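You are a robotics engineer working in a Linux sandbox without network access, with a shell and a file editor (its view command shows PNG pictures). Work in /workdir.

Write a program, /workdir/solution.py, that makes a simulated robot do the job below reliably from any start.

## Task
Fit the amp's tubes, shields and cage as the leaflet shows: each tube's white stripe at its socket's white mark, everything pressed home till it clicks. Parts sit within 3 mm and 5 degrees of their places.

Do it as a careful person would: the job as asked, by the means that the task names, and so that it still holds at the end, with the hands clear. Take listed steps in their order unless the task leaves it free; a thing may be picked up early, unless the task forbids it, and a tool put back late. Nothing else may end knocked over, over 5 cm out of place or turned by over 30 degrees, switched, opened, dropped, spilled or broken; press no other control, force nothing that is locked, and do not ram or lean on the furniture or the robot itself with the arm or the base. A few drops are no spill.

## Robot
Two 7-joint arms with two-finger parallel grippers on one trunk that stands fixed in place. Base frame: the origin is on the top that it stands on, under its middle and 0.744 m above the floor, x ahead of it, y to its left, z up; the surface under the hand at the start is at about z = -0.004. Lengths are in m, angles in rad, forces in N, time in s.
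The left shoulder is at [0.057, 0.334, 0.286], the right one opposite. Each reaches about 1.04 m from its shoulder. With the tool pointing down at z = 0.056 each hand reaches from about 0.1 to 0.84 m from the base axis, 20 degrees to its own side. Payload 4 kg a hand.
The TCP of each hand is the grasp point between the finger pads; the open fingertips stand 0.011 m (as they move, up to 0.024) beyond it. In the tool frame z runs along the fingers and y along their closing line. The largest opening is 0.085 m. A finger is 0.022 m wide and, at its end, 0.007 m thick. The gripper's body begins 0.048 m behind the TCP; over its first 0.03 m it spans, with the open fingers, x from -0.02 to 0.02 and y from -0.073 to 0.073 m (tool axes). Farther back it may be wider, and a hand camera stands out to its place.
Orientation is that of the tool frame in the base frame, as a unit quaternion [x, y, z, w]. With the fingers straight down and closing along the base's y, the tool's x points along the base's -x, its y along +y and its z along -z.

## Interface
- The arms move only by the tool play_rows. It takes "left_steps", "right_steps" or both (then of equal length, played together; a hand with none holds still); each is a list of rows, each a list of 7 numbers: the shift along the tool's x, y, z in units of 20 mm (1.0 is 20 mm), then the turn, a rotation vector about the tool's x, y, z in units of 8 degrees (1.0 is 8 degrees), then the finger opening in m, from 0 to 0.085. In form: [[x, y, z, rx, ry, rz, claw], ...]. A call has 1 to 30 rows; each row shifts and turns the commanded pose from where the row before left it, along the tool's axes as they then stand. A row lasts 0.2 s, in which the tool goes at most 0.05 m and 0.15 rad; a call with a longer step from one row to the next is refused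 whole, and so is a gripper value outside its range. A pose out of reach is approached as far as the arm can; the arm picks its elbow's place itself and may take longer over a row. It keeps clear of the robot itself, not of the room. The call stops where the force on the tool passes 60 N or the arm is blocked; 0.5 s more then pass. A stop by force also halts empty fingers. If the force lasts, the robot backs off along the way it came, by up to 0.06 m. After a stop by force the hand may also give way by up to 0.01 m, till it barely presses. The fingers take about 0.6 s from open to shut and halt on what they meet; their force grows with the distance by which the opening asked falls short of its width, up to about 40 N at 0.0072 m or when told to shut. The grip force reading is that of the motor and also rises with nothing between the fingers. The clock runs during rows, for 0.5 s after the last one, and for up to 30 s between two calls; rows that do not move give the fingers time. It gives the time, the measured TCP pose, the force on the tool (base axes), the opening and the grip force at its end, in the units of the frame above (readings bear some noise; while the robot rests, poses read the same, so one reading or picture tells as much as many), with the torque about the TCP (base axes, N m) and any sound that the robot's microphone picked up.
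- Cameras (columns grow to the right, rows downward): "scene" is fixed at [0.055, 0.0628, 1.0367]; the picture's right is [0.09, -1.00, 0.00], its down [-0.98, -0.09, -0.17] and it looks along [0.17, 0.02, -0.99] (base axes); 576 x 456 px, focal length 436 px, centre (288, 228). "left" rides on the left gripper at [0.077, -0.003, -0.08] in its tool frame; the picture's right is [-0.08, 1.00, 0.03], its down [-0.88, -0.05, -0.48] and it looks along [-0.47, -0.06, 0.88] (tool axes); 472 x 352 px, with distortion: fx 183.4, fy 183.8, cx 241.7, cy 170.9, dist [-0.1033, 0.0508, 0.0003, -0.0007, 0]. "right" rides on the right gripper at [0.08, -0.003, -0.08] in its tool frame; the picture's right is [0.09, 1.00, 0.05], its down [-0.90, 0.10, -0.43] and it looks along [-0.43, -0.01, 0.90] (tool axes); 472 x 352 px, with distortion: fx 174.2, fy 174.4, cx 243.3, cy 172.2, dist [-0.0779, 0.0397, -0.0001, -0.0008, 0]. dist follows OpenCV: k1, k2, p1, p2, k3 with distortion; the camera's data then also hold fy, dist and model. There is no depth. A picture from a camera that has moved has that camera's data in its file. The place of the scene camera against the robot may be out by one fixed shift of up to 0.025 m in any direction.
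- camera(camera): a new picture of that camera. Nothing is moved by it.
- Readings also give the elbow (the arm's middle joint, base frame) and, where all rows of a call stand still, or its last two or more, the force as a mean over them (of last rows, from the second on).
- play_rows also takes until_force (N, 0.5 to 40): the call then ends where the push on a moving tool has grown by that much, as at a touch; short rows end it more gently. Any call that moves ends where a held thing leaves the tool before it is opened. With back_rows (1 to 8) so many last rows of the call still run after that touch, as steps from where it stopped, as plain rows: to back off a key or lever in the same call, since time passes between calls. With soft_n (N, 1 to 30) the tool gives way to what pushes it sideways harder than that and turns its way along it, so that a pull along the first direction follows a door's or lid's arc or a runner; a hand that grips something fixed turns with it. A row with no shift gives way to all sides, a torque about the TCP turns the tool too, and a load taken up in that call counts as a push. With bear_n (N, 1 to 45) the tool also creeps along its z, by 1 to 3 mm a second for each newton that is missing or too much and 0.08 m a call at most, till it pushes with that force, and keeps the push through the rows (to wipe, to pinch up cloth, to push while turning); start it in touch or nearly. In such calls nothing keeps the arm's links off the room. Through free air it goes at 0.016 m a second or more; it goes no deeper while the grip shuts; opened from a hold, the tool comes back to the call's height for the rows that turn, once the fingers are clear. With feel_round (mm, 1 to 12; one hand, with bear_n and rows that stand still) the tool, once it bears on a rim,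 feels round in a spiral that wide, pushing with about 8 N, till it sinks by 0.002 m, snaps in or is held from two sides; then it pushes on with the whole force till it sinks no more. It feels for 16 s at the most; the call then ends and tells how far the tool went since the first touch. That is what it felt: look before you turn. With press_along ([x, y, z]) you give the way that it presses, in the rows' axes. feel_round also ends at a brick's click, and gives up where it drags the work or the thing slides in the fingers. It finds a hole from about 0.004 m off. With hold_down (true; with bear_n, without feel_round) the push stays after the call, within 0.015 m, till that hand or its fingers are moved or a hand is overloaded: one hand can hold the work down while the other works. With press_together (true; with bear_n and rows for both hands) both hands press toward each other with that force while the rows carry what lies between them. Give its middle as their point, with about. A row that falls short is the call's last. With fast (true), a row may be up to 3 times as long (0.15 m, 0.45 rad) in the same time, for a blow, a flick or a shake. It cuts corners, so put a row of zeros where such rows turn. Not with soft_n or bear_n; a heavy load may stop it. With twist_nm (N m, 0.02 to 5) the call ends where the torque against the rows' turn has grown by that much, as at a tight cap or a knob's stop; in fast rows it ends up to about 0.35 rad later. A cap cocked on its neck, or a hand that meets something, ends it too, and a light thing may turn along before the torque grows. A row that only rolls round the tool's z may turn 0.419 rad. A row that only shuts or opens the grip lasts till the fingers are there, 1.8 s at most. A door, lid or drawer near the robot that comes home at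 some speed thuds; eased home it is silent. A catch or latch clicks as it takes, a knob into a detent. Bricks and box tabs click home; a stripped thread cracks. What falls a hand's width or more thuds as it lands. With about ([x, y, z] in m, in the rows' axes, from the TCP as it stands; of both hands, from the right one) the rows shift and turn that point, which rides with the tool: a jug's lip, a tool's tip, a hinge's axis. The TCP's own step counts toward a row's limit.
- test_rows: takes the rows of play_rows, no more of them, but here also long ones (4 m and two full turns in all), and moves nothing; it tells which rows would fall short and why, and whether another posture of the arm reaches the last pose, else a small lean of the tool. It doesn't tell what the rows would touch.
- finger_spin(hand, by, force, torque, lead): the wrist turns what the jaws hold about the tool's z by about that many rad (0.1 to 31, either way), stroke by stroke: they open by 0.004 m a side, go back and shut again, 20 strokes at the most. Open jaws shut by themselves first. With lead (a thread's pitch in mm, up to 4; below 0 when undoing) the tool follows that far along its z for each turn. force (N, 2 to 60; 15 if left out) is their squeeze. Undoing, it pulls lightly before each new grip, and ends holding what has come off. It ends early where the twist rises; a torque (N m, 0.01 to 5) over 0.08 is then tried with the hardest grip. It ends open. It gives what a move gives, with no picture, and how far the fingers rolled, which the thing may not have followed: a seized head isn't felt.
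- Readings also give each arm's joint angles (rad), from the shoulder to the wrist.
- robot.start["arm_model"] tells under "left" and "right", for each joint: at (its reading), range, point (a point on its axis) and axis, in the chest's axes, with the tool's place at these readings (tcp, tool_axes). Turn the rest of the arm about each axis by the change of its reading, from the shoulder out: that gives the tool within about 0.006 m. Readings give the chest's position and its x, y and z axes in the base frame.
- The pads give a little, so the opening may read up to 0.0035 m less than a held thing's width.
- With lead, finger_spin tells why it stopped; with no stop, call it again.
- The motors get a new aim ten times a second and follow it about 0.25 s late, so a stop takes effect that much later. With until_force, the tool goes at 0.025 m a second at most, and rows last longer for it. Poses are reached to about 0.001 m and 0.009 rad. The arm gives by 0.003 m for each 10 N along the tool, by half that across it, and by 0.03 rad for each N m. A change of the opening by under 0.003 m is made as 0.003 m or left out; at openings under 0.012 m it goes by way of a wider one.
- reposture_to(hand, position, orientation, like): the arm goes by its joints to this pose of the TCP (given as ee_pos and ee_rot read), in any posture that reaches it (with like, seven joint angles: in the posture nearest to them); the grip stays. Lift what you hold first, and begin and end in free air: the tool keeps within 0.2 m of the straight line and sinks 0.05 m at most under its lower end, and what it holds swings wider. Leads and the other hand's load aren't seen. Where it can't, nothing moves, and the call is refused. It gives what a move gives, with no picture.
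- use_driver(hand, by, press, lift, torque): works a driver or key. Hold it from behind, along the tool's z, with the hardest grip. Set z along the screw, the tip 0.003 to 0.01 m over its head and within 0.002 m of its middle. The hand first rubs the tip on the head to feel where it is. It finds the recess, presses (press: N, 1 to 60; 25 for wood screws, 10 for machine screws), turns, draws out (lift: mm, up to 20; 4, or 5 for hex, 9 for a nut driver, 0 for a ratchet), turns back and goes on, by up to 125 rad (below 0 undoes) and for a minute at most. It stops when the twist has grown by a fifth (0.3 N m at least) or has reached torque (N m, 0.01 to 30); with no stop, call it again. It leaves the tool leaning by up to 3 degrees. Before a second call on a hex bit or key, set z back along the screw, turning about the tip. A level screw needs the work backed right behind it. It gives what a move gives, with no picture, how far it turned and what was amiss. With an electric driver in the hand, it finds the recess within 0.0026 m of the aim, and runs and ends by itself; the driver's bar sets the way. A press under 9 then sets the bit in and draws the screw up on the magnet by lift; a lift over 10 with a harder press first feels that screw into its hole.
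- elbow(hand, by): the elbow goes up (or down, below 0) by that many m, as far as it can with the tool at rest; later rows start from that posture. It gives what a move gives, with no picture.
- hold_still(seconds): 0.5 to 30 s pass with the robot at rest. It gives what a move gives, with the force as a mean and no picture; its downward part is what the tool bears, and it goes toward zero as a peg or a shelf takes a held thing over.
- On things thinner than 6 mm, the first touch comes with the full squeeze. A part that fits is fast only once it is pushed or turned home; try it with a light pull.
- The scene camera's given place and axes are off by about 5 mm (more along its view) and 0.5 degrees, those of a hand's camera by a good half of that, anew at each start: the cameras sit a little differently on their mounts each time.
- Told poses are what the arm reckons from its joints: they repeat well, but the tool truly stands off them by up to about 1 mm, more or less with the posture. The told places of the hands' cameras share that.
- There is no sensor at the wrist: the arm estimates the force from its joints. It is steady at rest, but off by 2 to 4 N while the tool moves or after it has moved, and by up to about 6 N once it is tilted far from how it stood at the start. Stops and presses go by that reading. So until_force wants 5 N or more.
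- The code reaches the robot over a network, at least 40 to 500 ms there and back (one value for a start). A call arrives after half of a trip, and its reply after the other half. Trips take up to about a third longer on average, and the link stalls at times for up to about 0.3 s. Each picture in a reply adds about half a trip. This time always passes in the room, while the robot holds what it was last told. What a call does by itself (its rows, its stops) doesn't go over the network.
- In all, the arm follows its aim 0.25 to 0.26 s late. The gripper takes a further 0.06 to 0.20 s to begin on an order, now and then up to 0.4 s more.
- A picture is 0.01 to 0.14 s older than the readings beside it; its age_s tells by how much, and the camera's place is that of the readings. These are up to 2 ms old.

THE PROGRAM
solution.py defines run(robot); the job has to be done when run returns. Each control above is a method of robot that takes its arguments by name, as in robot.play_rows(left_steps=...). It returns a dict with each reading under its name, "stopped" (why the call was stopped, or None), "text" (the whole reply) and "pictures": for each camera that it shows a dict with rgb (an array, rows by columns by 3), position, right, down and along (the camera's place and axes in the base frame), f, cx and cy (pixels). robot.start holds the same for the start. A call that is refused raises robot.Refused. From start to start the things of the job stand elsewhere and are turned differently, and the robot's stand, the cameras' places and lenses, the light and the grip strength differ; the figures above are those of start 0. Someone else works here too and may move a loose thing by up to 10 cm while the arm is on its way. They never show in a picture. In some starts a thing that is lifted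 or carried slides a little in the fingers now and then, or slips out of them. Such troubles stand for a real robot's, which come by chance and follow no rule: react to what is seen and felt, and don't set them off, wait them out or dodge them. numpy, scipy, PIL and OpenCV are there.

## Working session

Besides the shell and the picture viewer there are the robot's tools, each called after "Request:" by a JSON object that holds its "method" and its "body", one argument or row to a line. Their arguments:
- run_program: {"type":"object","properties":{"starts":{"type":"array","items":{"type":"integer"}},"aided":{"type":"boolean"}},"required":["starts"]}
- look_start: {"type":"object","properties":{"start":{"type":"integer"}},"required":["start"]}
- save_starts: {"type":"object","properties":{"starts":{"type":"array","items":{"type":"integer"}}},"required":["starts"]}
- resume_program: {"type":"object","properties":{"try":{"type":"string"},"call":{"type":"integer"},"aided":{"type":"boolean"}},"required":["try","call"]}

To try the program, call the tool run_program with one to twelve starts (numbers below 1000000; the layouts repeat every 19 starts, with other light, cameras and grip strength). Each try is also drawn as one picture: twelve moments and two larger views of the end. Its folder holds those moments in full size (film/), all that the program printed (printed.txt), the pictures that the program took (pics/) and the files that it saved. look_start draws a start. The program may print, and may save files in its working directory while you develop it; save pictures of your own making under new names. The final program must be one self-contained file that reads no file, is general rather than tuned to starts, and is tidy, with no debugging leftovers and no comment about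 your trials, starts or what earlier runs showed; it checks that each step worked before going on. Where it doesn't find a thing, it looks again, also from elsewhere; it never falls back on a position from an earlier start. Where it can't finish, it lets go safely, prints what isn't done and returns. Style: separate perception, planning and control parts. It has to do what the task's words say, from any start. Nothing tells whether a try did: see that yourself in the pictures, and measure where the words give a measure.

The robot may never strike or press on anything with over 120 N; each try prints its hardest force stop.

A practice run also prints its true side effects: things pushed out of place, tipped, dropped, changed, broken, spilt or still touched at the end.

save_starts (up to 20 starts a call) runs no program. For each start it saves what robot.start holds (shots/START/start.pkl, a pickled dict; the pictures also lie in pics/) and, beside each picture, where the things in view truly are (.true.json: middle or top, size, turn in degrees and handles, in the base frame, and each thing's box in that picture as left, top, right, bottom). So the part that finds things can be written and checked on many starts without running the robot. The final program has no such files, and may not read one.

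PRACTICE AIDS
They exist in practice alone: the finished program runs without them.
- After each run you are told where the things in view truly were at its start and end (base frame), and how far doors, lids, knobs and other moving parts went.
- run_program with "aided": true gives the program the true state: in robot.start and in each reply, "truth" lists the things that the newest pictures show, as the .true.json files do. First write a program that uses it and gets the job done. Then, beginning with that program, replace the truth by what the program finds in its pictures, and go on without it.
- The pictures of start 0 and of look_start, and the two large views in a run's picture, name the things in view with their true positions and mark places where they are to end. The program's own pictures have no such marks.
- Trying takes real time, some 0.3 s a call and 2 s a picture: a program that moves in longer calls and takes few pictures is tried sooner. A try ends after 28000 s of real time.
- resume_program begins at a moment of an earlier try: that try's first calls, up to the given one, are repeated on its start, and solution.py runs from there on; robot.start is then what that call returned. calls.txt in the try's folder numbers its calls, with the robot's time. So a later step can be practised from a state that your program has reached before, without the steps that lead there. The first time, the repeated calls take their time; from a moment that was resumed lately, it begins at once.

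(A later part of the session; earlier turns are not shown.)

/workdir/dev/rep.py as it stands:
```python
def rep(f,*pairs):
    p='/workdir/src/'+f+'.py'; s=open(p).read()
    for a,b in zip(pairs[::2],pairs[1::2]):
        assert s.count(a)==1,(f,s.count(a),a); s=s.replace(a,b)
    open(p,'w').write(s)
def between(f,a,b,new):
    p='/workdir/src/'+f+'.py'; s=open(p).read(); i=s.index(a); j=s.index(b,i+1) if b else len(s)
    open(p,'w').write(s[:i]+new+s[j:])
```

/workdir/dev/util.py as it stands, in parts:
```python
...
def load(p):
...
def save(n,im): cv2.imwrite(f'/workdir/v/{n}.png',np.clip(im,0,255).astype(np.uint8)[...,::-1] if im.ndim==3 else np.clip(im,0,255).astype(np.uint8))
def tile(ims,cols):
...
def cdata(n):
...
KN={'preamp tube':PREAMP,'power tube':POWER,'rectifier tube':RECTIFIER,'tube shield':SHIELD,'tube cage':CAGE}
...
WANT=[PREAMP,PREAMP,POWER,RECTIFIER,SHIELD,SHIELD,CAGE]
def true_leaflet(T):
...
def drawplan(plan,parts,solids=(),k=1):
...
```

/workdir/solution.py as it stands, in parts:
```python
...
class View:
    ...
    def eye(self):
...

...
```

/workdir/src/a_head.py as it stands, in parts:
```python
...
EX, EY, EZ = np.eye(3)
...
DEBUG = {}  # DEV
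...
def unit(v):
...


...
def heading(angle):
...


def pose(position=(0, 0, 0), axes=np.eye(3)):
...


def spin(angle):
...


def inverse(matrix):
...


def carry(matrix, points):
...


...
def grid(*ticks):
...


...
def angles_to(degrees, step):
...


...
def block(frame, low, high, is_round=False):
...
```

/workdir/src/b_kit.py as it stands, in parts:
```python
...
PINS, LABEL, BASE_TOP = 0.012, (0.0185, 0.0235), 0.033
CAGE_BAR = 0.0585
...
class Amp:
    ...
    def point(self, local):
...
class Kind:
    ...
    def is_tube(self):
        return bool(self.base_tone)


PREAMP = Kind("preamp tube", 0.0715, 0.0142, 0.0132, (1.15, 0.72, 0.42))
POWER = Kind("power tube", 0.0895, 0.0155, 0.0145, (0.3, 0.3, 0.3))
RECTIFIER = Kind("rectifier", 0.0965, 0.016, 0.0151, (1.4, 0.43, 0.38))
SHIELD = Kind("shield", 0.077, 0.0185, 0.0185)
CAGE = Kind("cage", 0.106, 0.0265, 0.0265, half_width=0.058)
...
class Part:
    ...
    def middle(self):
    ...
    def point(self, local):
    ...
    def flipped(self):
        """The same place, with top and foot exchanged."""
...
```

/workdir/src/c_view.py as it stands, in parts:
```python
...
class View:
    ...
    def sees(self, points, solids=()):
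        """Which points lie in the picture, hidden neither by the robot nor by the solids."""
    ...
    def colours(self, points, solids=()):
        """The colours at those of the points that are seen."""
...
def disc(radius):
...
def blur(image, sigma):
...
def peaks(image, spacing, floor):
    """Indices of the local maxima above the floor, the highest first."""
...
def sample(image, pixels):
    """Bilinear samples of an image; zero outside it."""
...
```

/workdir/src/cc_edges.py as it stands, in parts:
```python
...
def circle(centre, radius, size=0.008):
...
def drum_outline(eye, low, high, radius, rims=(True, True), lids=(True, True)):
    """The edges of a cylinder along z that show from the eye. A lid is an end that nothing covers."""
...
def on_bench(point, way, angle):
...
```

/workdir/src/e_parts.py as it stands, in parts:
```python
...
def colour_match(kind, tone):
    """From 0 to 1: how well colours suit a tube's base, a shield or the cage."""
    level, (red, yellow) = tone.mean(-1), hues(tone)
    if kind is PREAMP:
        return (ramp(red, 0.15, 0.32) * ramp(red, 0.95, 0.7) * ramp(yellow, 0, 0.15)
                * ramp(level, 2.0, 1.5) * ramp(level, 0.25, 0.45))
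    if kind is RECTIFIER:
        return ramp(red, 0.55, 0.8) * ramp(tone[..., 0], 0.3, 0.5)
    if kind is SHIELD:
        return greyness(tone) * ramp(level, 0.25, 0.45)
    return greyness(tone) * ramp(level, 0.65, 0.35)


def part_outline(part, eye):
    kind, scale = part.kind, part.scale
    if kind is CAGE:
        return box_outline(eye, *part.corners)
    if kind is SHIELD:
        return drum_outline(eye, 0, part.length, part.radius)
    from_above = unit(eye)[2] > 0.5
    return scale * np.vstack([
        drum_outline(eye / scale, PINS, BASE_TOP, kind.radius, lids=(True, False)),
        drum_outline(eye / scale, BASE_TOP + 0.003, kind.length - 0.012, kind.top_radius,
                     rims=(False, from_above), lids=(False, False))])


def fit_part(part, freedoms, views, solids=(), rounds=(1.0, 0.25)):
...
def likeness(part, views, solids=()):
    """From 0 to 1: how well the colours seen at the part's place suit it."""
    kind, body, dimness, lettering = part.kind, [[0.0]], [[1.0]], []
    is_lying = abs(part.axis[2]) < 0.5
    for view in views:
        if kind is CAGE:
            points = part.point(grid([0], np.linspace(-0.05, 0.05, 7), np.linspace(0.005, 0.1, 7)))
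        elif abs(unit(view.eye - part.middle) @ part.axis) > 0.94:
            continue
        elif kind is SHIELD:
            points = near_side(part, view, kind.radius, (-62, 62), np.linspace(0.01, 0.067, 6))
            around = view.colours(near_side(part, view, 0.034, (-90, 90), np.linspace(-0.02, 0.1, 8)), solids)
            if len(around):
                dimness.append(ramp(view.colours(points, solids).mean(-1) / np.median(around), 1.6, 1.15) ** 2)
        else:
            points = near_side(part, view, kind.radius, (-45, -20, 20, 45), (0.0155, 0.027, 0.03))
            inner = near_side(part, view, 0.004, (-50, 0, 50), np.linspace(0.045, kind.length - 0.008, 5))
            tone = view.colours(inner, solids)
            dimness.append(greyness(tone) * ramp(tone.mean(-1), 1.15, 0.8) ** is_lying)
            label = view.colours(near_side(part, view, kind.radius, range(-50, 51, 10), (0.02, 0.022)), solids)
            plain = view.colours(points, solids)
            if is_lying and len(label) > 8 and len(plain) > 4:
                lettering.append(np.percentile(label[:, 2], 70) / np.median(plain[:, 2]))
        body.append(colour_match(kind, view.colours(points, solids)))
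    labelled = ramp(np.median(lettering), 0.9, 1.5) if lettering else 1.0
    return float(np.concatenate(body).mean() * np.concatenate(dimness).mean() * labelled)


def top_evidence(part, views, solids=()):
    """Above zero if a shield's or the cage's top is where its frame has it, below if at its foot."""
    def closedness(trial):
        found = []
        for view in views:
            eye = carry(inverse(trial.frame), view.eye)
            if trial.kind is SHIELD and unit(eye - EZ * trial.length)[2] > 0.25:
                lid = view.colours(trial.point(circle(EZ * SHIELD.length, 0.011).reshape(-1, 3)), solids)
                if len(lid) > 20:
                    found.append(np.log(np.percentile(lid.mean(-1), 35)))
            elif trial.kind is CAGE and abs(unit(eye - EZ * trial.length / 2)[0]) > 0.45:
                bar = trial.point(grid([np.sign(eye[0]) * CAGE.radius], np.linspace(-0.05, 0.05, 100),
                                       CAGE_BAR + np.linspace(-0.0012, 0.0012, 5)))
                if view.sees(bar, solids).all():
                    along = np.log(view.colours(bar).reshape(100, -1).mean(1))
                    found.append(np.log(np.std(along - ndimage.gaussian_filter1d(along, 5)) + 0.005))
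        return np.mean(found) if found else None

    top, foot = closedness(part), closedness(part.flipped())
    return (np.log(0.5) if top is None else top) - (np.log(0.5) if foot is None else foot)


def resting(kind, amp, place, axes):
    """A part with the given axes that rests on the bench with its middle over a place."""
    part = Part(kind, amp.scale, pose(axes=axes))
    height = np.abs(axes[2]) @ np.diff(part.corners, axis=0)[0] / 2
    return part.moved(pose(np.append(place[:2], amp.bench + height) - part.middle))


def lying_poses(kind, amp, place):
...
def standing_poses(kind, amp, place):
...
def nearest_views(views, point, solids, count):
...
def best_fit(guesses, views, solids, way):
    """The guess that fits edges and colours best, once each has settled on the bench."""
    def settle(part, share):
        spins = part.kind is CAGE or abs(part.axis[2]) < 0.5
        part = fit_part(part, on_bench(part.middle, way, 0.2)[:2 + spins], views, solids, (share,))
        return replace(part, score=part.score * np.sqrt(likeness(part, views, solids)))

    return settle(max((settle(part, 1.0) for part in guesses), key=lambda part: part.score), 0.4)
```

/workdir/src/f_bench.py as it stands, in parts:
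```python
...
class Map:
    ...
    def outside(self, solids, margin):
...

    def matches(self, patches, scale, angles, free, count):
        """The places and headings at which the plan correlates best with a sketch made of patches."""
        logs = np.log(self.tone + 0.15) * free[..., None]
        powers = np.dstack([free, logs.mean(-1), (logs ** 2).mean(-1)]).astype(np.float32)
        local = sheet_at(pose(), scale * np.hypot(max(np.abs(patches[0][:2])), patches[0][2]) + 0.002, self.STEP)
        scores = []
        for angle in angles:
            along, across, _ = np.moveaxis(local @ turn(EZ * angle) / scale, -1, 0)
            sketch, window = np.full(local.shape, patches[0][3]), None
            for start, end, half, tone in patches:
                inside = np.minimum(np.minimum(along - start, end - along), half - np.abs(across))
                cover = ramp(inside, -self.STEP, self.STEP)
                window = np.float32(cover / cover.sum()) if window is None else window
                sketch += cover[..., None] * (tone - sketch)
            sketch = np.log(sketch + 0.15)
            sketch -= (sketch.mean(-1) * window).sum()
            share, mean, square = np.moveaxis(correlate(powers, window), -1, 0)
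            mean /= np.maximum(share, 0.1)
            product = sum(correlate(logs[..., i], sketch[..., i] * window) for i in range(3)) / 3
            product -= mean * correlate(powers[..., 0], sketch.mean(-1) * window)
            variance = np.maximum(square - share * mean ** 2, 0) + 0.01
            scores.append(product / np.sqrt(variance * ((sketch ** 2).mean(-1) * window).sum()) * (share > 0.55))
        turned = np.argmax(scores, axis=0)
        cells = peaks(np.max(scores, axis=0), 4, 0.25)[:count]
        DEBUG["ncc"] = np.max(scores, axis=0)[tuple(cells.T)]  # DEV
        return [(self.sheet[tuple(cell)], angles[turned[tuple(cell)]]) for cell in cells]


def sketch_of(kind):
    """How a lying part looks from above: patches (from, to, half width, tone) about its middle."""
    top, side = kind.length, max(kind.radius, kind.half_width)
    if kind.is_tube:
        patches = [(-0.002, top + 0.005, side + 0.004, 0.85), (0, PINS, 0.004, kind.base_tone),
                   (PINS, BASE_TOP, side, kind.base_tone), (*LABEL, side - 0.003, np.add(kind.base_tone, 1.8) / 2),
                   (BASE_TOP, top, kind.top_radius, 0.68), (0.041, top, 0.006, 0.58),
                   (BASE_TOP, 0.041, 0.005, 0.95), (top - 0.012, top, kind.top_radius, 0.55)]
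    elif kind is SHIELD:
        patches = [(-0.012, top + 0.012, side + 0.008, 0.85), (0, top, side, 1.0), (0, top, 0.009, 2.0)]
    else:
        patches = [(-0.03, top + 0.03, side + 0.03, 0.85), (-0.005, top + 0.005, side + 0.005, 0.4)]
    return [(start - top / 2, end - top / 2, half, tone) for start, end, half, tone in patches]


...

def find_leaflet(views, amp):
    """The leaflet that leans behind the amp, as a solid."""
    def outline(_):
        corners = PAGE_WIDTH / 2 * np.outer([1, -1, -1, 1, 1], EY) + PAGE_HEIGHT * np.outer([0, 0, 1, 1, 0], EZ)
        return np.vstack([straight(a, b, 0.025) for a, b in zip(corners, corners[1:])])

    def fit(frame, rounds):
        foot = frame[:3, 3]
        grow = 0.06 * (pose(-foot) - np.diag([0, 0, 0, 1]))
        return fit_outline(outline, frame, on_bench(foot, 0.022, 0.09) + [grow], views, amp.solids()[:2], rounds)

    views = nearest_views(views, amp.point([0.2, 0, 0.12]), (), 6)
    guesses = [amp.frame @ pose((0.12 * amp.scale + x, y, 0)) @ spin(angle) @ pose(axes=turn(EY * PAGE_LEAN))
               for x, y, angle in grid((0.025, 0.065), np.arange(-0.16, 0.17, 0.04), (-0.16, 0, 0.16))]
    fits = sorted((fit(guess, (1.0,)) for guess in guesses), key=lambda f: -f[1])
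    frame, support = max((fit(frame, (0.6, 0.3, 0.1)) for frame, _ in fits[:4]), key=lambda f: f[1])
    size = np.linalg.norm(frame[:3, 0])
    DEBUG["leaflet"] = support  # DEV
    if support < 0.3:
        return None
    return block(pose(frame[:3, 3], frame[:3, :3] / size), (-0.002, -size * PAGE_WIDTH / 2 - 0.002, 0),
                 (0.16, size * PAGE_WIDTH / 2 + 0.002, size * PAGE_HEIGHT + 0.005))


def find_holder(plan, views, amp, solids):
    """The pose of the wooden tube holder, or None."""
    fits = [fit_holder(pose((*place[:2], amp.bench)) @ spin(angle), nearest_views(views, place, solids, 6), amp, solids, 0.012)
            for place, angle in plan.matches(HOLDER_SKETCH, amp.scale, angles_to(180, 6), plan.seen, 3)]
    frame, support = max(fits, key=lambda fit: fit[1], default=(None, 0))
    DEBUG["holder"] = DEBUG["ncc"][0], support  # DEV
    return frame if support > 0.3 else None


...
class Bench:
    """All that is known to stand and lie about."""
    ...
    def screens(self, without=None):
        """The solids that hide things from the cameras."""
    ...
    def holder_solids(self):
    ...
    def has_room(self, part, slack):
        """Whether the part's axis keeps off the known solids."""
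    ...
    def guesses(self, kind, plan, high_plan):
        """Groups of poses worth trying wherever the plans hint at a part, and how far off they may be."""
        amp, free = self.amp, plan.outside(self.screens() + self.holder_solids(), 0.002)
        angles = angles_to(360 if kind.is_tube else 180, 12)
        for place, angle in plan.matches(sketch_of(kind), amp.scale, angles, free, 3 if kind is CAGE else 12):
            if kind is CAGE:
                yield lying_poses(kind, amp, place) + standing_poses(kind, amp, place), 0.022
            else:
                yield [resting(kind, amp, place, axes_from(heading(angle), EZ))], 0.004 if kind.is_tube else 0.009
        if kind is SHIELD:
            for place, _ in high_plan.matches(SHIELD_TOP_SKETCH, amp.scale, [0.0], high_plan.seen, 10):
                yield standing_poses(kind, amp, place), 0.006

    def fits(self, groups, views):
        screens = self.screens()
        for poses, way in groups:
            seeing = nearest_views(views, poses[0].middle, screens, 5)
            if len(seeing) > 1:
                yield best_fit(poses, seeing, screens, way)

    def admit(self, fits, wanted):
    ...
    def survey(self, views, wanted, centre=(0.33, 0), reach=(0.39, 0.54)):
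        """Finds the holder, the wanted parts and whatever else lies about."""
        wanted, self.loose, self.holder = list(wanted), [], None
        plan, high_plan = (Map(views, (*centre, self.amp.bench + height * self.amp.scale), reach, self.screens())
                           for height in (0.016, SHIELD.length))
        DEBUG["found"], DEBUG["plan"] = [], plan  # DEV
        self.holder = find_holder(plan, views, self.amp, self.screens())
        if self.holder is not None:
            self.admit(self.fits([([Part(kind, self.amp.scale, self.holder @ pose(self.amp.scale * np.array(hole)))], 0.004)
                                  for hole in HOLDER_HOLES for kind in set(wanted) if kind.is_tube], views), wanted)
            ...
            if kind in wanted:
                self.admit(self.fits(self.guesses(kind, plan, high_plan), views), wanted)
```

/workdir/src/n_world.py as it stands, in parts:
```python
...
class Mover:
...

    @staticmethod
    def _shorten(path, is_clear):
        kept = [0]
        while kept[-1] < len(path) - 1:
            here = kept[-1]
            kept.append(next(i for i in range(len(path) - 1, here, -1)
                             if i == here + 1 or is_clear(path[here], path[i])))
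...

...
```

View /workdir/v/a.png

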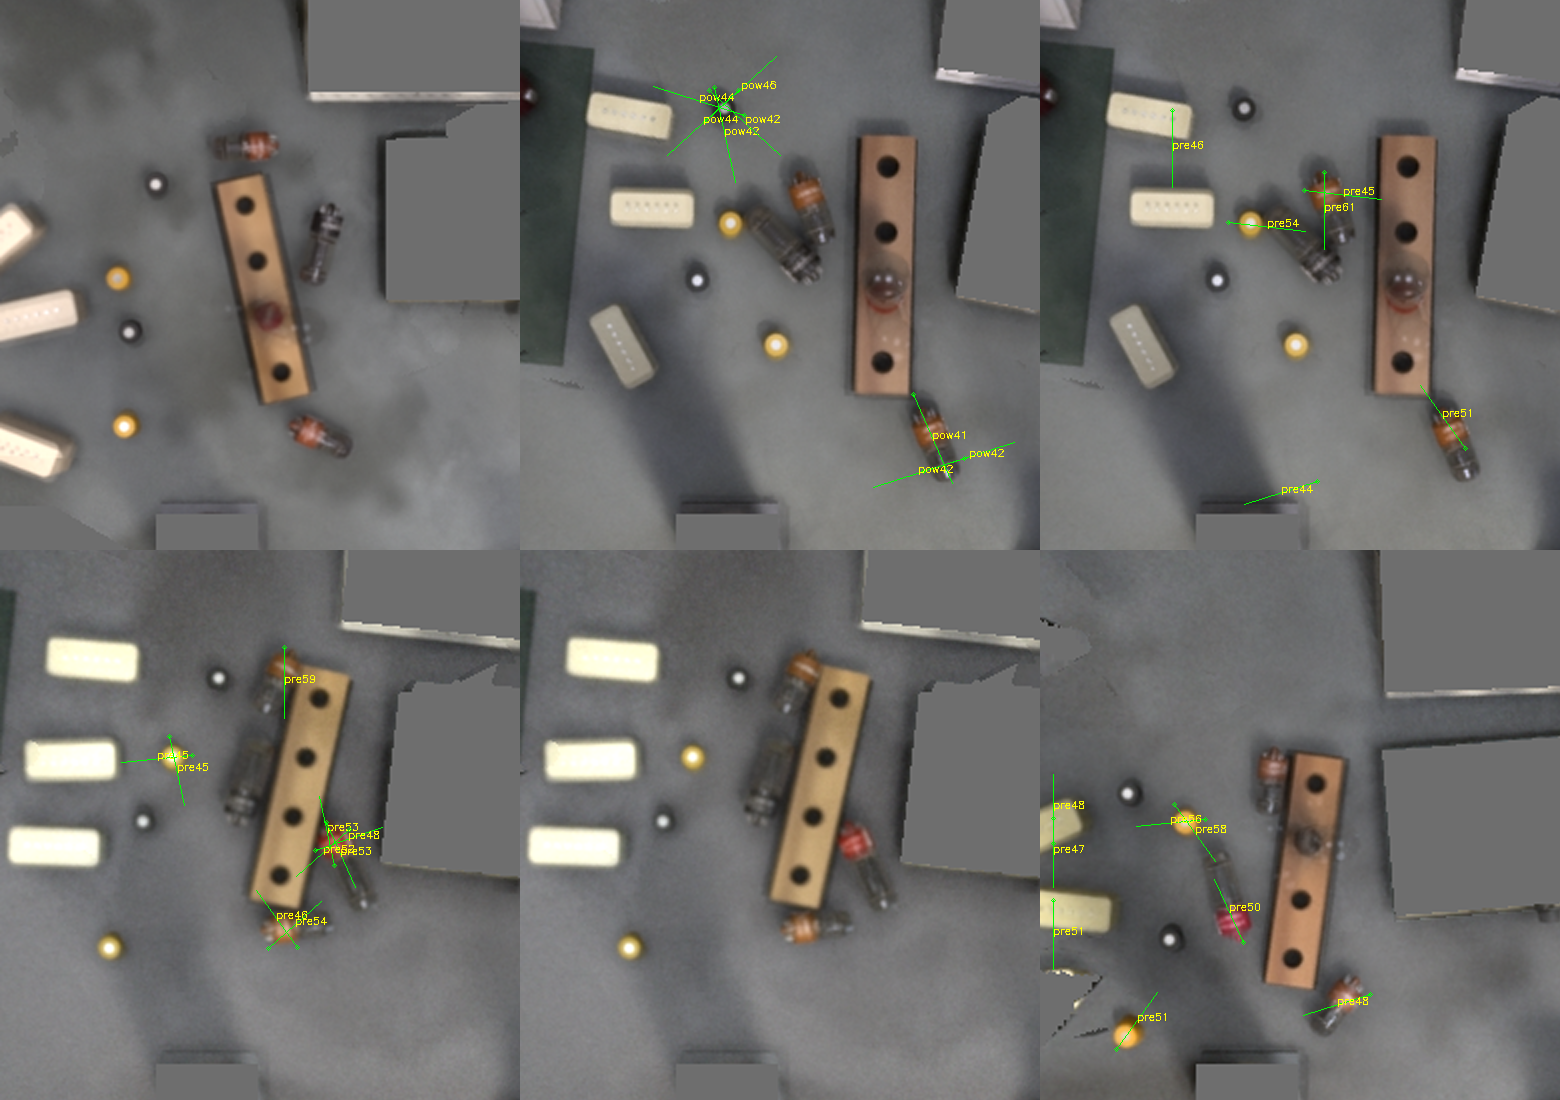

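```bash
cd /workdir/dev && cat > m14.py <<'E'
from util import *
F=pickle.load(open('fits.pkl','rb')); C={}; acc={}
for n in sorted({k[0] for k in F}):
    T,vs,amp=cdata(n); V=[v for t,v in vs[:2]]+[v for t,v in vs if t=='survey']
    b=Bench(amp,true_leaflet(T)); b.survey(V,[CAGE]);P=DEBUG['plan']; free=P.outside(b.screens()+b.holder_solids(),.002)
    C[n]=(P.__dict__,free,amp.scale)
    for (m,name,i),f in F.items():
        if m!=n: continue
        pts=carry(f,amp.scale*grid([0],np.arange(-.03,.0301,.001),np.arange(-.02,.12,.001))).reshape(61,-1,3)
        px=((pts-P.sheet[0,0])/P.STEP)[...,[1,0]]
        im=sample(P.tone,px); im[sample(np.float32(free),px)<.99]=np.nan
        acc.setdefault(name,[]).append(im)
pickle.dump(C,open('plans.pkl','wb'))
ims=[]
for name,a in acc.items():
    if 'cage' in name: continue
    m=np.nanmedian(a,0); ims.append(cv2.resize(m*130,None,fx=4,fy=4))
    print(name); print((m.mean(-1)[30:54:3,14:20+int(KN[name].length*1e3)+10:3]*100).round().astype(int)); print(m[30,48],m[30,41])
save('a',tile(ims,2))
E
python3 m14.py 2>/dev/null
```

```text
preamp tube
[[ 83  77  64  67  75  79  85  95 114 125 127 117  99  90  88  76  69  72  68  69  71  68  63  65  65  66  75  84  88]
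 [ 82  78  66  60  66  69  73  83  98 114 111 103  89  82  86  75  63  60  56  58  60  63  61  58  62  64  74  82  87]
 [ 82  78  75  69  68  74  67  72  82  93  89  85  77  69  66  63  59  58  58  57  58  64  60  57  60  66  76  85  87]
 [ 86  80  78  75  82  76  61  63  69  75  73  70  66  60  59  58  60  59  60  58  60  62  57  56  61  70  82  86  88]
 [ 87  82  77  75  71  67  54  57  60  63  62  61  59  58  60  61  60  61  61  62  60  63  61  64  70  79  85  87  90]
 [ 87  84  81  76  75  71  67  64  63  63  62  62  62  64  65  65  66  66  67  67  68  70  72  75  79  83  86  88  90]
 [ 92  88  86  83  80  78  76  71  69  69  69  69  69  70  70  70  70  71  72  73  74  76  79  81  83  86  88  88  91]
 [ 93  91  90  86  85  82  81  78  75  75  76  73  74  74  74  74  75  77  78  78  79  80  84  86  89  89  89  92  93]]
[1.4331 1.0118 0.8475] [1.5264 1.1942 1.0282]
power tube
[[94 89 65 49 63 66 63 69 84 91 97 88 72 64 71 70 64 67 66 64 63 63 61 61 61 60 62 61 62 62 66 66 68 75 80]
 [92 90 70 61 66 66 60 60 75 77 81 76 59 55 64 65 64 59 58 57 58 58 56 54 55 55 57 59 61 58 61 65 70 76 79]
 [91 88 83 81 86 68 55 45 54 61 51 51 49 47 56 60 61 57 57 57 60 56 56 56 55 54 54 58 59 58 59 63 72 76 78]
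 [90 87 83 90 95 81 51 33 39 46 36 44 36 38 51 56 60 62 61 62 62 61 61 61 61 60 58 58 57 55 54 60 74 74 77]
 [88 84 78 73 71 60 36 26 30 31 29 30 29 37 55 57 62 63 64 63 64 64 63 64 66 64 62 59 56 51 53 63 73 73 78]
 [88 84 80 76 70 66 49 37 38 38 36 37 37 46 63 66 67 66 65 65 63 62 63 63 61 62 61 63 62 61 67 71 74 72 69]
 [85 83 81 78 73 72 70 65 61 63 63 65 67 70 75 75 74 73 72 71 70 69 67 64 64 65 67 67 71 75 77 76 74 75 75]
 [88 87 86 83 80 80 76 74 69 69 71 74 78 79 80 79 78 76 75 74 72 69 69 70 70 70 71 77 80 81 81 81 81 80 80]]
[0.8413 0.8241 0.8264] [0.9317 0.9219 0.8897]
tube shield
[[103 119 148 174 195 213 218 219 220 222 222 222 223 222 223 222 221 220 220 218 217 218 218 220 221 218 214 171 143 116  99]
 [103 117 136 166 182 196 204 207 208 206 204 204 202 200 198 196 197 197 198 197 199 201 201 199 196 193 185 162 147 110  98]
 [100  99 114 132 141 171 168 168 166 163 160 162 160 160 158 155 145 146 148 151 153 154 153 153 154 156 145 134 116 102  94]
 [ 98  94 101 111 118 128 134 140 143 145 144 144 144 142 136 131 127 129 131 133 134 135 136 135 134 127 125 105  96  99  96]
 [ 98  94  93 100 105 108 108 110 111 111 113 113 113 112 113 114 110 109 109 110 109 109 109 107 106 106 103  92  89  97  99]
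 [101  97  91  93  97  99 100 100 100  99 101 102 101  99  99  99  99  99  98  98  98  98  99  98  97  97  96  88  89  98 101]
 [103  97  93  92  90  90  89  89  90  89  89  88  88  89  88  88  89  88  89  89  87  88  89  88  89  90  90  86  94  99 102]
 [106 100  94  87  87  81  78  74  76  74  73  73  74  73  73  72  72  72  73  72  73  73  76  77  81  81  86  95  98 100 104]]
[2.1491 2.1992 2.3105] [2.1391 2.203  2.3139]
rectifier tube
[[ 93  72  59  57  64  75  78  90 113 111 110 112  92  81  83  77  69  71  67  66  66  65  64  65  67  69  71  71  67  68  61  71  74  69  73  81  84  87]
 [ 96  84  64  61  73  82  85  86 112 103 107 108  88  79  82  82  70  63  63  58  58  58  61  61  64  64  66  67  64  65  63  62  61  63  72  81  84  88]
 [ 89  89  80  75  79  78  72  77  99  94  91  92  78  70  70  61  58  58  55  56  56  55  55  56  57  58  57  58  58  64  65  63  65  66  72  82  84  87]
 [ 88  85  86  81  84  77  65  66  85  86  77  72  64  58  64  62  60  60  60  61  60  61  62  62  63  60  62  63  62  67  66  62  60  64  74  80  83  85]
 [ 77  76  75  75  72  65  55  56  64  71  65  61  57  55  62  61  62  64  65  67  67  68  68  70  71  71  70  70  69  70  70  60  57  68  79  83  84  86]
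 [ 77  77  76  73  71  60  54  51  57  60  59  56  55  58  68  69  70  70  70  71  70  70  70  71  72  74  76  76  77  77  76  74  77  84  87  88  88  87]
 [ 82  84  86  85  85  84  75  61  62  58  66  66  68  69  71  71  72  72  73  73  74  74  75  76  77  79  82  83  84  85  86  88  88  89  91  93  92  91]
 [ 80  83  84  87  87  86  83  81  79  69  70  71  72  75  77  77  76  78  79  79  80  82  83  84  86  88  89  88  91  89  93  90  93  93  94  95  96  96]]
[1.5656 0.8598 0.8488] [1.6808 0.8299 0.8334]
```

```bash
cd /workdir/dev && python3 - <<'E'
from rep import *
rep('b_kit','(1.15, 0.72, 0.42)','(0.92, 0.58, 0.33)','(1.4, 0.43, 0.38)','(1.1, 0.32, 0.3)')
between('f_bench','        patches = [(-0.002, top','    elif kind is SHIELD','''        base = np.array(kind.base_tone)
        patches = [(-0.005, top + 0.008, side + 0.007, 0.8), (0, PINS, 0.003, base), (PINS, BASE_TOP, side, base),
                   (*LABEL, side - 0.003, base + 0.1), (PINS, BASE_TOP, 0.005, base + 0.55),
                   (BASE_TOP, top, kind.top_radius, 0.58), (BASE_TOP, 0.041, 0.005, 0.85)]
''')
rep('f_bench','logs = np.log(self.tone + 0.15) *','logs = self.vivid(self.tone) *','sketch = np.log(sketch + 0.15)','sketch = self.vivid(sketch)','''    def matches(''','''    @staticmethod
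    def vivid(tone):
        logs = np.log(tone + 0.15)
        return logs + DEBUG.get("c", 1) * (logs - logs.mean(-1, keepdims=True))

    def matches(''')
E
cat > m15.py <<'E'
from util import *
from multiprocessing import Pool
cv2.setNumThreads(1)
F=pickle.load(open('fits.pkl','rb')); C=pickle.load(open('plans.pkl','rb'))
def one(a):
    n,c=a; DEBUG['c']=c
    P=Map.__new__(Map); P.__dict__,free,s=C[n]; out=[]
    for name,k in KN.items():
        fs=[f for (m,nm,i),f in F.items() if m==n and nm==name]
        if not fs or not k.is_tube: continue
        M=P.matches(sketch_of(k),s,angles_to(360,15),free,60)
        for f in fs:
            p=Part(k,s,f); r=[i for i,(q,a) in enumerate(M) if np.linalg.norm((q-p.middle)[:2])<.006 and heading(a)@p.axis>.96]
            out.append((k.name,r[0] if r else 99))
    return out
if __name__=='__main__':
  for c in (0,1.5):
    with Pool(2) as Q: R=sum(Q.map(one,[(n,c) for n in C]),[])
    for k in (PREAMP,POWER,RECTIFIER): print(c,k.name,[r for nm,r in R if nm==k.name])
E
python3 m15.py
```

```text
0 preamp tube [1, 0, 2, 0, 0, 4, 99, 6, 0, 1, 0, 99, 99, 2, 1, 99, 99, 99, 99, 0, 2, 2, 1, 99, 99, 99, 0, 1, 2, 0, 1, 1, 0, 99, 99]
0 power tube [0, 0, 1, 0, 99, 99, 0, 0, 5, 0, 0, 99]
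0 rectifier [0, 99, 0, 0, 0, 0, 99, 0, 0, 0]
1.5 preamp tube [1, 0, 1, 0, 0, 2, 1, 1, 0, 1, 0, 5, 1, 2, 0, 3, 0, 2, 99, 0, 1, 0, 2, 7, 8, 1, 0, 1, 0, 0, 1, 1, 0, 99, 1]
1.5 power tube [0, 0, 5, 0, 99, 99, 0, 0, 7, 0, 0, 99]
1.5 rectifier [0, 0, 0, 0, 1, 0, 99, 0, 0, 0]
```

```bash
cd /workdir/dev && python3 - <<'E'
from rep import *
rep('f_bench','DEBUG.get("c", 1)','1.5','''    return [(start - top / 2, end - top / 2, half, tone) for start, end, half, tone in patches]''',
'''    return [(start - kind.anchor, end - kind.anchor, half, tone) for start, end, half, tone in patches]''','about its middle."""','about its anchor."""','else 180, 12)','else 180, 15)')
between('f_bench','''            if kind is CAGE:
                yield''','        if kind is SHIELD:','''            poses = lying_poses(kind, amp, place)
            if kind is CAGE:
                yield poses + standing_poses(kind, amp, place), 0.022
            elif kind is SHIELD:
                yield [part for part in poses if abs(part.axis @ heading(angle)) > 0.9], 0.009
            else:
                yield [part for part in poses if self.has_room(part, 0.009)], 0.004
''')
rep('f_bench','seeing = nearest_views(views, poses[0].middle, screens, 5)','seeing = poses and nearest_views(views, poses[0].point(EZ * poses[0].kind.anchor), screens, 5)','peaks(np.max(scores, axis=0), 4, 0.25)','peaks(np.max(scores, axis=0), 5, 0.25)')
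rep('b_kit','''        return bool(self.base_tone)
''','''        return bool(self.base_tone)

    @property
    def anchor(self):
        """The height of its most telling spot."""
        return (PINS + BASE_TOP) / 2 if self.is_tube else self.length / 2
''')
rep('e_parts','with its middle over','with its anchor over','amp.bench + height) - part.middle))','amp.bench + height) - part.point(EZ * kind.anchor)))',
'on_bench(part.middle, way, 0.2)[:2 + spins], views, solids, (share,))','freedoms[:2 + spins], views, solids, (share,))','''        part = fit_part(part, freedoms[''','''        freedoms = on_bench(part.point(EZ * part.kind.anchor), way, 0.2)
        part = fit_part(part, freedoms[''','''    return settle(max(''','''    if guesses[0].kind.is_tube and max(likeness(part, views, solids) for part in guesses[::3]) < 0.05:
        return guesses[0]
    return settle(max(''')
E
python3 t_sur.py
```

```text
0 hold [0.85 0.5 ] 1 | pre 0.45,0.29/0.12 pow 0.32/0.14 rec 0.42/0.00 shi 0.58,0.42/0.13 cag 0.48/0.00 0s 13s
1 hold [0.78 0.56] 0 | pre 0.50,0.50/0.05 pow 0.31/0.05 rec 0.42/0.10 shi 0.49,0.39/0.21 cag 0.54/0.01 0s 16s
2 hold [0.7  0.57] 2 | pre 0.40,0.23/0.11 pow 0.35/0.11 rec 0.27/0.00 shi 0.40,0.37/0.19 cag 0.46/0.03 0s 10s
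3 hold [0.73 0.6 ] 0 | pre 0.56,0.49/0.13 pow 0.42/0.07 rec 0.41/0.00 shi 0.49,0.44/0.21 cag 0.53/0.04 0s 14s
4 hold [0.83 0.62] 1 | pre 0.48,0.56/0.15 pow 0.43/0.07 rec 0.34/0.00 shi 0.32,0.32/0.18 cag 0.46/0.02 0s 13s
5 hold [0.78 0.58] 1 | pre 0.55,0.50/0.17 pow 0.19/0.04 rec 0.47/0.00 shi 0.46,0.46/0.16 cag 0.37/0.00 0s 14s
6 hold [0.89 0.71] 1 | pre 0.45,0.52/0.08 pow 0.39/0.06 rec 0.51/0.13 shi 0.34,0.49/0.22 cag 0.43/0.05 0s 17s
7 hold [0.84 0.59] 1 | pre 0.42,0.33/0.13 pow 0.32/0.03 rec 0.43/0.00 shi 0.50,0.41/0.22 cag 0.39/0.01 0s 12s
8 hold [0.75 0.49] 1 | pre 0.44,0.46/0.20 pow 0.22/0.02 rec 0.44/0.00 shi 0.41,0.41/0.13 cag 0.49/0.02 0s 11s
9 hold [0.77 0.59] 0 | pre 0.30,0.21/0.04 pow 0.00/0.11 rec 0.22/0.00 shi 0.43,0.44/0.19 cag 0.55/0.01 0s 14s
10 hold [0.85 0.52] 2 | pre 0.42,0.44/0.06 pow 0.36/0.05 rec 0.48/0.00 shi 0.65,0.36/0.26 cag 0.55/0.05 0s 15s
11 hold [0.81 0.49] 2 | pre 0.42,0.00/0.24! pow 0.39/0.05 rec 0.48/0.00 shi 0.41,0.35/0.23 cag 0.45/0.02 0s 16s
12 hold [0.8  0.61] 1 | pre 0.35,0.39/0.16 pow 0.35/0.00 rec 0.46/0.00 shi 0.30,0.37/0.18 cag 0.38/0.02 0s 13s
13 hold [0.63 0.21] -1 | pre 0.37,0.29/0.03 pow 0.00/0.06 rec 0.00/0.03 shi 0.29,0.24/0.18 cag 0.38/0.02 0s 14s
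14 hold [0.82 0.49] 1 | pre 0.24,0.43/0.06 pow 0.30/0.02 rec 0.37/0.10 shi 0.47,0.37/0.18 cag 0.47/0.03 0s 13s
15 hold [0.78 0.68] 1 | pre 0.52,0.50/0.22 pow 0.50/0.08 rec 0.52/0.00 shi 0.47,0.50/0.19 cag 0.50/0.09 0s 14s
16 hold [0.81 0.58] 2 | pre 0.49,0.52/0.17 pow 0.48/0.07 rec 0.47/0.00 shi 0.58,0.64/0.25 cag 0.56/0.02 0s 14s
17 hold [0.83 0.6 ] 1 | pre 0.54,0.49/0.05 pow 0.42/0.11 rec 0.47/0.00 shi 0.48,0.56/0.18 cag 0.49/0.03 0s 16s
18 hold [0.8  0.61] 1 | pre 0.41,0.31/0.09 pow 0.23/0.00 rec 0.39/0.00 shi 0.43,0.42/0.20 cag 0.43/0.05 0s 12s
20 hold [0.72 0.56] 1 | pre 0.35,0.46/0.07 pow 0.38/0.06 rec 0.43/0.07 shi 0.46/0.49! cag 0.52/0.12 0s 15s
22 hold [0.82 0.67] 0 | pre 0.42,0.45/0.23 pow 0.37/0.05 rec 0.37/0.00 shi 0.43,0.38/0.24 cag 0.48/0.18 0s 14s
28 hold [0.83 0.59] 0 | pre 0.32,0.38/0.06 pow 0.28/0.04 rec 0.23/0.00 shi 0.42,0.44/0.19 cag 0.44/0.06 0s 15s
```

```bash
cd /workdir/dev && python3 - <<'E'
from rep import *
between('f_bench','def find_leaflet','def find_leaflet' and '    """The leaflet','''def find_clutter(plan, bench_height, known):
    """Boxes round whatever stands out from the bench top and is none of the known solids."""
    free = plan.outside(known, 0.003)
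    logs = np.log(plan.tone + 0.15)
    filled = np.where(free[..., None], logs, blur(logs * free[..., None], 12) / (blur(free, 12)[..., None] + 1e-6))
    ground = cv2.medianBlur(np.uint8(np.clip(filled * 80 + 140, 0, 255)), 45) / 80 - 1.75
    odd = filled - ground
    level = odd.mean(-1)
    rough = blur(np.abs(level - blur(level, 2)), 1.5)
    mask = np.uint8(((np.ptp(odd, axis=-1) > 0.2) | (level > 0.3) | (rough > 0.075)) & free)
    mask = ndimage.binary_fill_holes(cv2.morphologyEx(mask, cv2.MORPH_CLOSE, disc(2))) & free
    labels, count = ndimage.label(cv2.morphologyEx(np.uint8(mask), cv2.MORPH_OPEN, disc(3)))
    solids = []
    for label in range(1, count + 1):
        centre, size, angle = cv2.minAreaRect(np.float32(plan.sheet[labels == label][:, :2]))
        is_small = max(size) < 0.036
        half = np.full(2, 0.013) if is_small else np.array(size) / 2 + 0.001
        solids.append(block(pose((*centre, bench_height)) @ spin(np.radians(angle)),
                            (*-half, 0), (*half, 0.017 if is_small else 0.032), is_small))
    return solids


def find_leaflet(views, amp):
''')
rep('f_bench','''                self.admit(self.fits(self.guesses(kind, plan, high_plan), views), wanted)
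''','''                self.admit(self.fits(self.guesses(kind, plan, high_plan), views), wanted)
        plan = Map(views, (*centre, self.amp.bench + 0.015), reach, self.screens())
        self.clutter = find_clutter(plan, self.amp.bench, self.amp.solids() + self.screens() + self.holder_solids())
''','angles_to(180, 6), plan.seen, 3)','angles_to(180, 6), plan.seen, 6)','amp, solids, 0.012)','amp, solids, 0.02)')
E
cat > m11.py <<'E'
from util import *
from multiprocessing import Pool
cv2.setNumThreads(1)
def one(n):
    T,vs,amp=cdata(n); V=[v for t,v in vs[:2]]+[v for t,v in vs if t=='survey']
    b=Bench(amp,true_leaflet(T)); b.survey(V,WANT); P=DEBUG['plan']
    return label(drawplan(P,b.loose,b.clutter),n)
with Pool(2) as Q: save('a',tile(Q.map(one,list(map(int,sys.argv[1:]))),3))
E
python3 m11.py 0 1 2 3 8 9 10 11 13
cat > m16.py <<'E'
from util import *
F=pickle.load(open('fits.pkl','rb')); R={}
for n in sorted({k[0] for k in F}):
    T,vs,amp=cdata(n)
    for (m,name,i),f in F.items():
        if m==n and not KN[name].is_tube:
            p=Part(KN[name],amp.scale,f)
            R.setdefault(name,[]).append('%d:%.1f/%.1f'%(n,top_evidence(p,[v for g,v in vs if g==f'{name}{i}'],amp.solids()),top_evidence(p,[v for g,v in vs if g=='survey'],amp.solids())))
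for k in R: print(k,' '.join(R[k]))
E
python3 m16.py
```

```text
tube shield 0:0.2/0.8 0:-0.3/-0.5 1:0.0/1.0 1:0.1/0.3 2:-0.4/-0.8 2:0.6/0.6 3:1.4/1.1 3:0.6/0.6 4:0.6/1.2 4:0.3/0.4 5:-0.3/-0.7 5:0.5/1.0 6:0.3/1.2 6:0.6/0.6 7:0.5/0.0 7:-1.4/-0.5 8:0.0/-1.1 8:0.0/0.6 9:-0.8/-0.4 9:-1.2/-1.3 10:0.0/-0.8 10:-0.1/-0.3 11:-0.0/0.1 12:0.0/1.4 12:0.0/-0.2 13:-0.3/-0.4 13:-0.6/-1.2 15:0.0/-0.6 15:-0.6/-1.5 16:0.0/-0.9 16:-0.2/-0.1 17:0.0/0.9 17:0.5/0.5 28:0.0/0.6 28:0.6/1.2
tube cage 0:-2.5/-2.7 1:2.3/2.5 2:2.1/1.4 3:-2.2/-1.6 4:2.4/2.1 5:2.7/2.6 6:1.6/1.6 7:-1.8/-2.1 8:2.3/2.1 9:2.4/2.6 10:-2.6/-2.6 11:1.9/1.9 12:-1.8/-1.5 13:-2.1/-2.2 15:2.2/2.1 16:-2.7/-2.4 17:2.3/2.2 28:2.0/2.2
```

View /workdir/v/a.png

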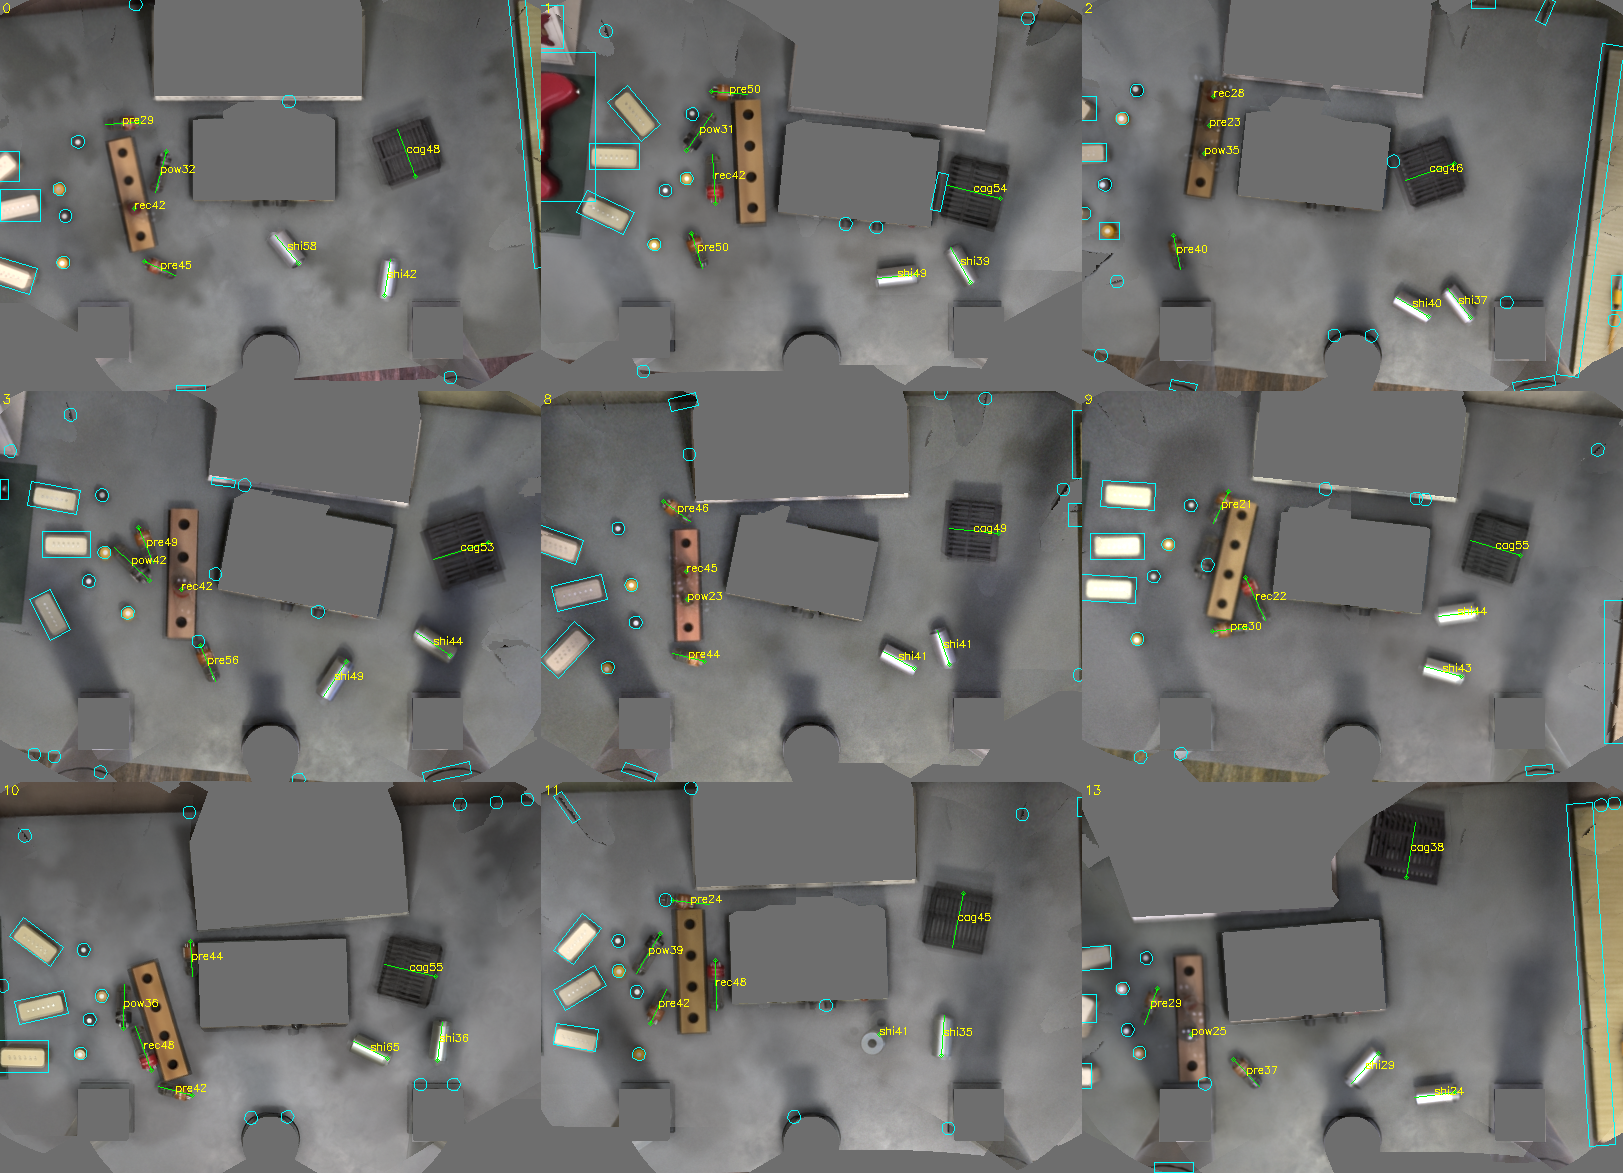

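```bash
cd /workdir/dev && python3 - <<'E'
from rep import *
between('e_parts','def top_evidence','def resting','''def top_evidence(part, views, solids=()):
    """Above zero if a shield's or the cage's top is where its frame has it, below if at its foot.

    A shield's lid has a dark hole in its middle. The cage's plain cross bar lies nearer to its top.
    """
    def lid_contrast(trial, view, eye):
        ring, hole = (trial.point(circle(EZ * SHIELD.length, radius).reshape(-1, 3)) for radius in (0.0115, 0.002))
        if unit(eye - EZ * trial.length)[2] > 0.3 and view.sees(ring, solids).all():
            return np.log(np.percentile(view.colours(ring).mean(-1), 15) / np.median(view.colours(hole))) - 0.1

    def bar_plainness(trial, view, eye):
        bar = trial.point(grid([np.sign(eye[0]) * CAGE.radius], np.linspace(-0.05, 0.05, 100),
                               CAGE_BAR + np.linspace(-0.0012, 0.0012, 5)))
        if abs(unit(eye - EZ * trial.length / 2)[0]) > 0.45 and view.sees(bar, solids).all():
            along = np.log(view.colours(bar).reshape(100, -1).mean(1))
            return np.log(0.04 / (np.std(along - ndimage.gaussian_filter1d(along, 5)) + 0.005))

    def evidence(trial):
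        cue = lid_contrast if part.kind is SHIELD else bar_plainness
        found = [cue(trial, view, carry(inverse(trial.frame), view.eye)) for view in views]
        return np.mean([value for value in found if value is not None] or [0.0])

    DEBUG["ends"] = evidence(part), evidence(part.flipped())  # DEV
    return evidence(part) - evidence(part.flipped())


''')
rep('f_bench','rough = blur(np.abs(level - blur(level, 2)), 1.5)','glint = cv2.dilate(np.uint8((blur(level, 1) - blur(level, 3) > 0.17) & plan.outside(known, 0.008)), disc(5))','(rough > 0.075)','(glint > 0)')
rep('e_parts','''        drum_outline(eye / scale, PINS,''','''        drum_outline(eye / scale, 0.002, PINS - 0.002, 0.0037, rims=(False, False))[:2 * (unit(eye)[2] < 0.3)],
        drum_outline(eye / scale, PINS,''')
E
sed -i "s|R.setdefault(name,\[\]).append.*|top_evidence(p,[v for g,v in vs if g in ('survey',f'{name}{i}')],amp.solids()); R.setdefault(name,[]).append('%d:%.1f/%.1f'%(n,*DEBUG['ends']))|" m16.py; python3 m16.py
cat > m17.py <<'E'
from util import *
F=pickle.load(open('fits.pkl','rb')); R={}
for n in sorted({k[0] for k in F}):
    T,vs,amp=cdata(n); h=T['tube holder'][0]
    b=Bench(amp,true_leaflet(T),pose([*h['centre'][:2],amp.bench])@spin(np.radians(h['yaw']+90)))
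    for (m,name,i),f in F.items():
        if m==n and KN[name].is_tube:
            p=Part(KN[name],amp.scale,f); V=[v for g,v in vs if g==f'{name}{i}']; S=b.screens()
            q=replace(p,frame=f@pose(EZ*2*p.kind.anchor*p.scale,np.diag([1.,-1,-1])))
            R.setdefault(name,[]).append('%d:%.2f/%.2f'%(n,best_fit([p],V,S,.003).score,best_fit([q],V,S,.003).score))
for k in R: print(k,' '.join(R[k]))
E
python3 m17.py
```

```text
tube shield 0:0.9/-0.7 0:0.0/0.7 1:1.1/-1.0 1:0.8/0.0 2:-0.6/0.0 2:0.0/-0.4 3:0.4/-0.4 3:0.0/0.0 4:1.0/-0.3 4:0.0/-0.8 5:-0.7/0.0 5:0.6/-0.5 6:0.9/-0.6 6:0.0/-0.3 7:1.1/-1.0 7:-0.4/0.0 8:-0.3/0.0 8:0.0/-0.5 9:-0.4/0.0 9:-0.9/0.7 10:-0.7/0.0 10:0.0/1.7 11:0.7/0.0 12:-0.1/-0.6 12:-0.3/0.0 13:-0.3/1.0 13:-0.3/0.9 15:-1.1/0.7 15:-0.9/1.3 16:-0.6/0.0 16:0.0/0.0 17:0.9/-0.7 17:0.7/0.0 28:0.0/-0.6 28:0.9/-0.8
tube cage 0:0.6/-2.0 1:-2.0/0.4 2:-1.8/-0.1 3:0.1/-1.9 4:-1.8/0.4 5:-2.1/0.5 6:-1.6/-0.0 7:0.3/-1.6 8:-2.1/0.1 9:-1.9/0.6 10:0.5/-2.1 11:-1.8/0.1 12:0.1/-1.5 13:0.4/-1.7 15:-1.9/0.3 16:0.5/-2.0 17:-1.9/0.4 28:-1.8/0.3
preamp tube 0:0.43/0.17 0:0.39/0.21 1:0.53/0.23 1:0.42/0.17 2:0.42/0.29 3:0.52/0.37 3:0.42/0.29 4:0.31/0.28 4:0.44/0.20 5:0.49/0.20 5:0.55/0.26 6:0.48/0.27 6:0.44/0.30 7:0.42/0.29 7:0.41/0.29 8:0.42/0.18 8:0.51/0.38 9:0.33/0.19 9:0.43/0.20 10:0.55/0.20 10:0.52/0.26 11:0.49/0.10 11:0.40/0.24 12:0.43/0.16 12:0.36/0.20 13:0.37/0.15 13:0.29/0.18 15:0.55/0.31 15:0.54/0.31 16:0.49/0.34 16:0.49/0.25 17:0.48/0.25 17:0.45/0.30 28:0.00/0.00 28:0.32/0.19
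power tube 0:0.34/0.13 1:0.40/0.10 3:0.52/0.17 4:0.43/0.25 6:0.42/0.25 9:0.26/0.07 10:0.49/0.11 11:0.50/0.27 15:0.49/0.20 16:0.52/0.18 17:0.42/0.24 28:0.37/0.09
rectifier tube 1:0.50/0.00 5:0.58/0.25 6:0.48/0.31 7:0.48/0.15 9:0.28/0.19 10:0.53/0.26 11:0.53/0.32 12:0.40/0.08 17:0.44/0.23 28:0.35/0.10
```

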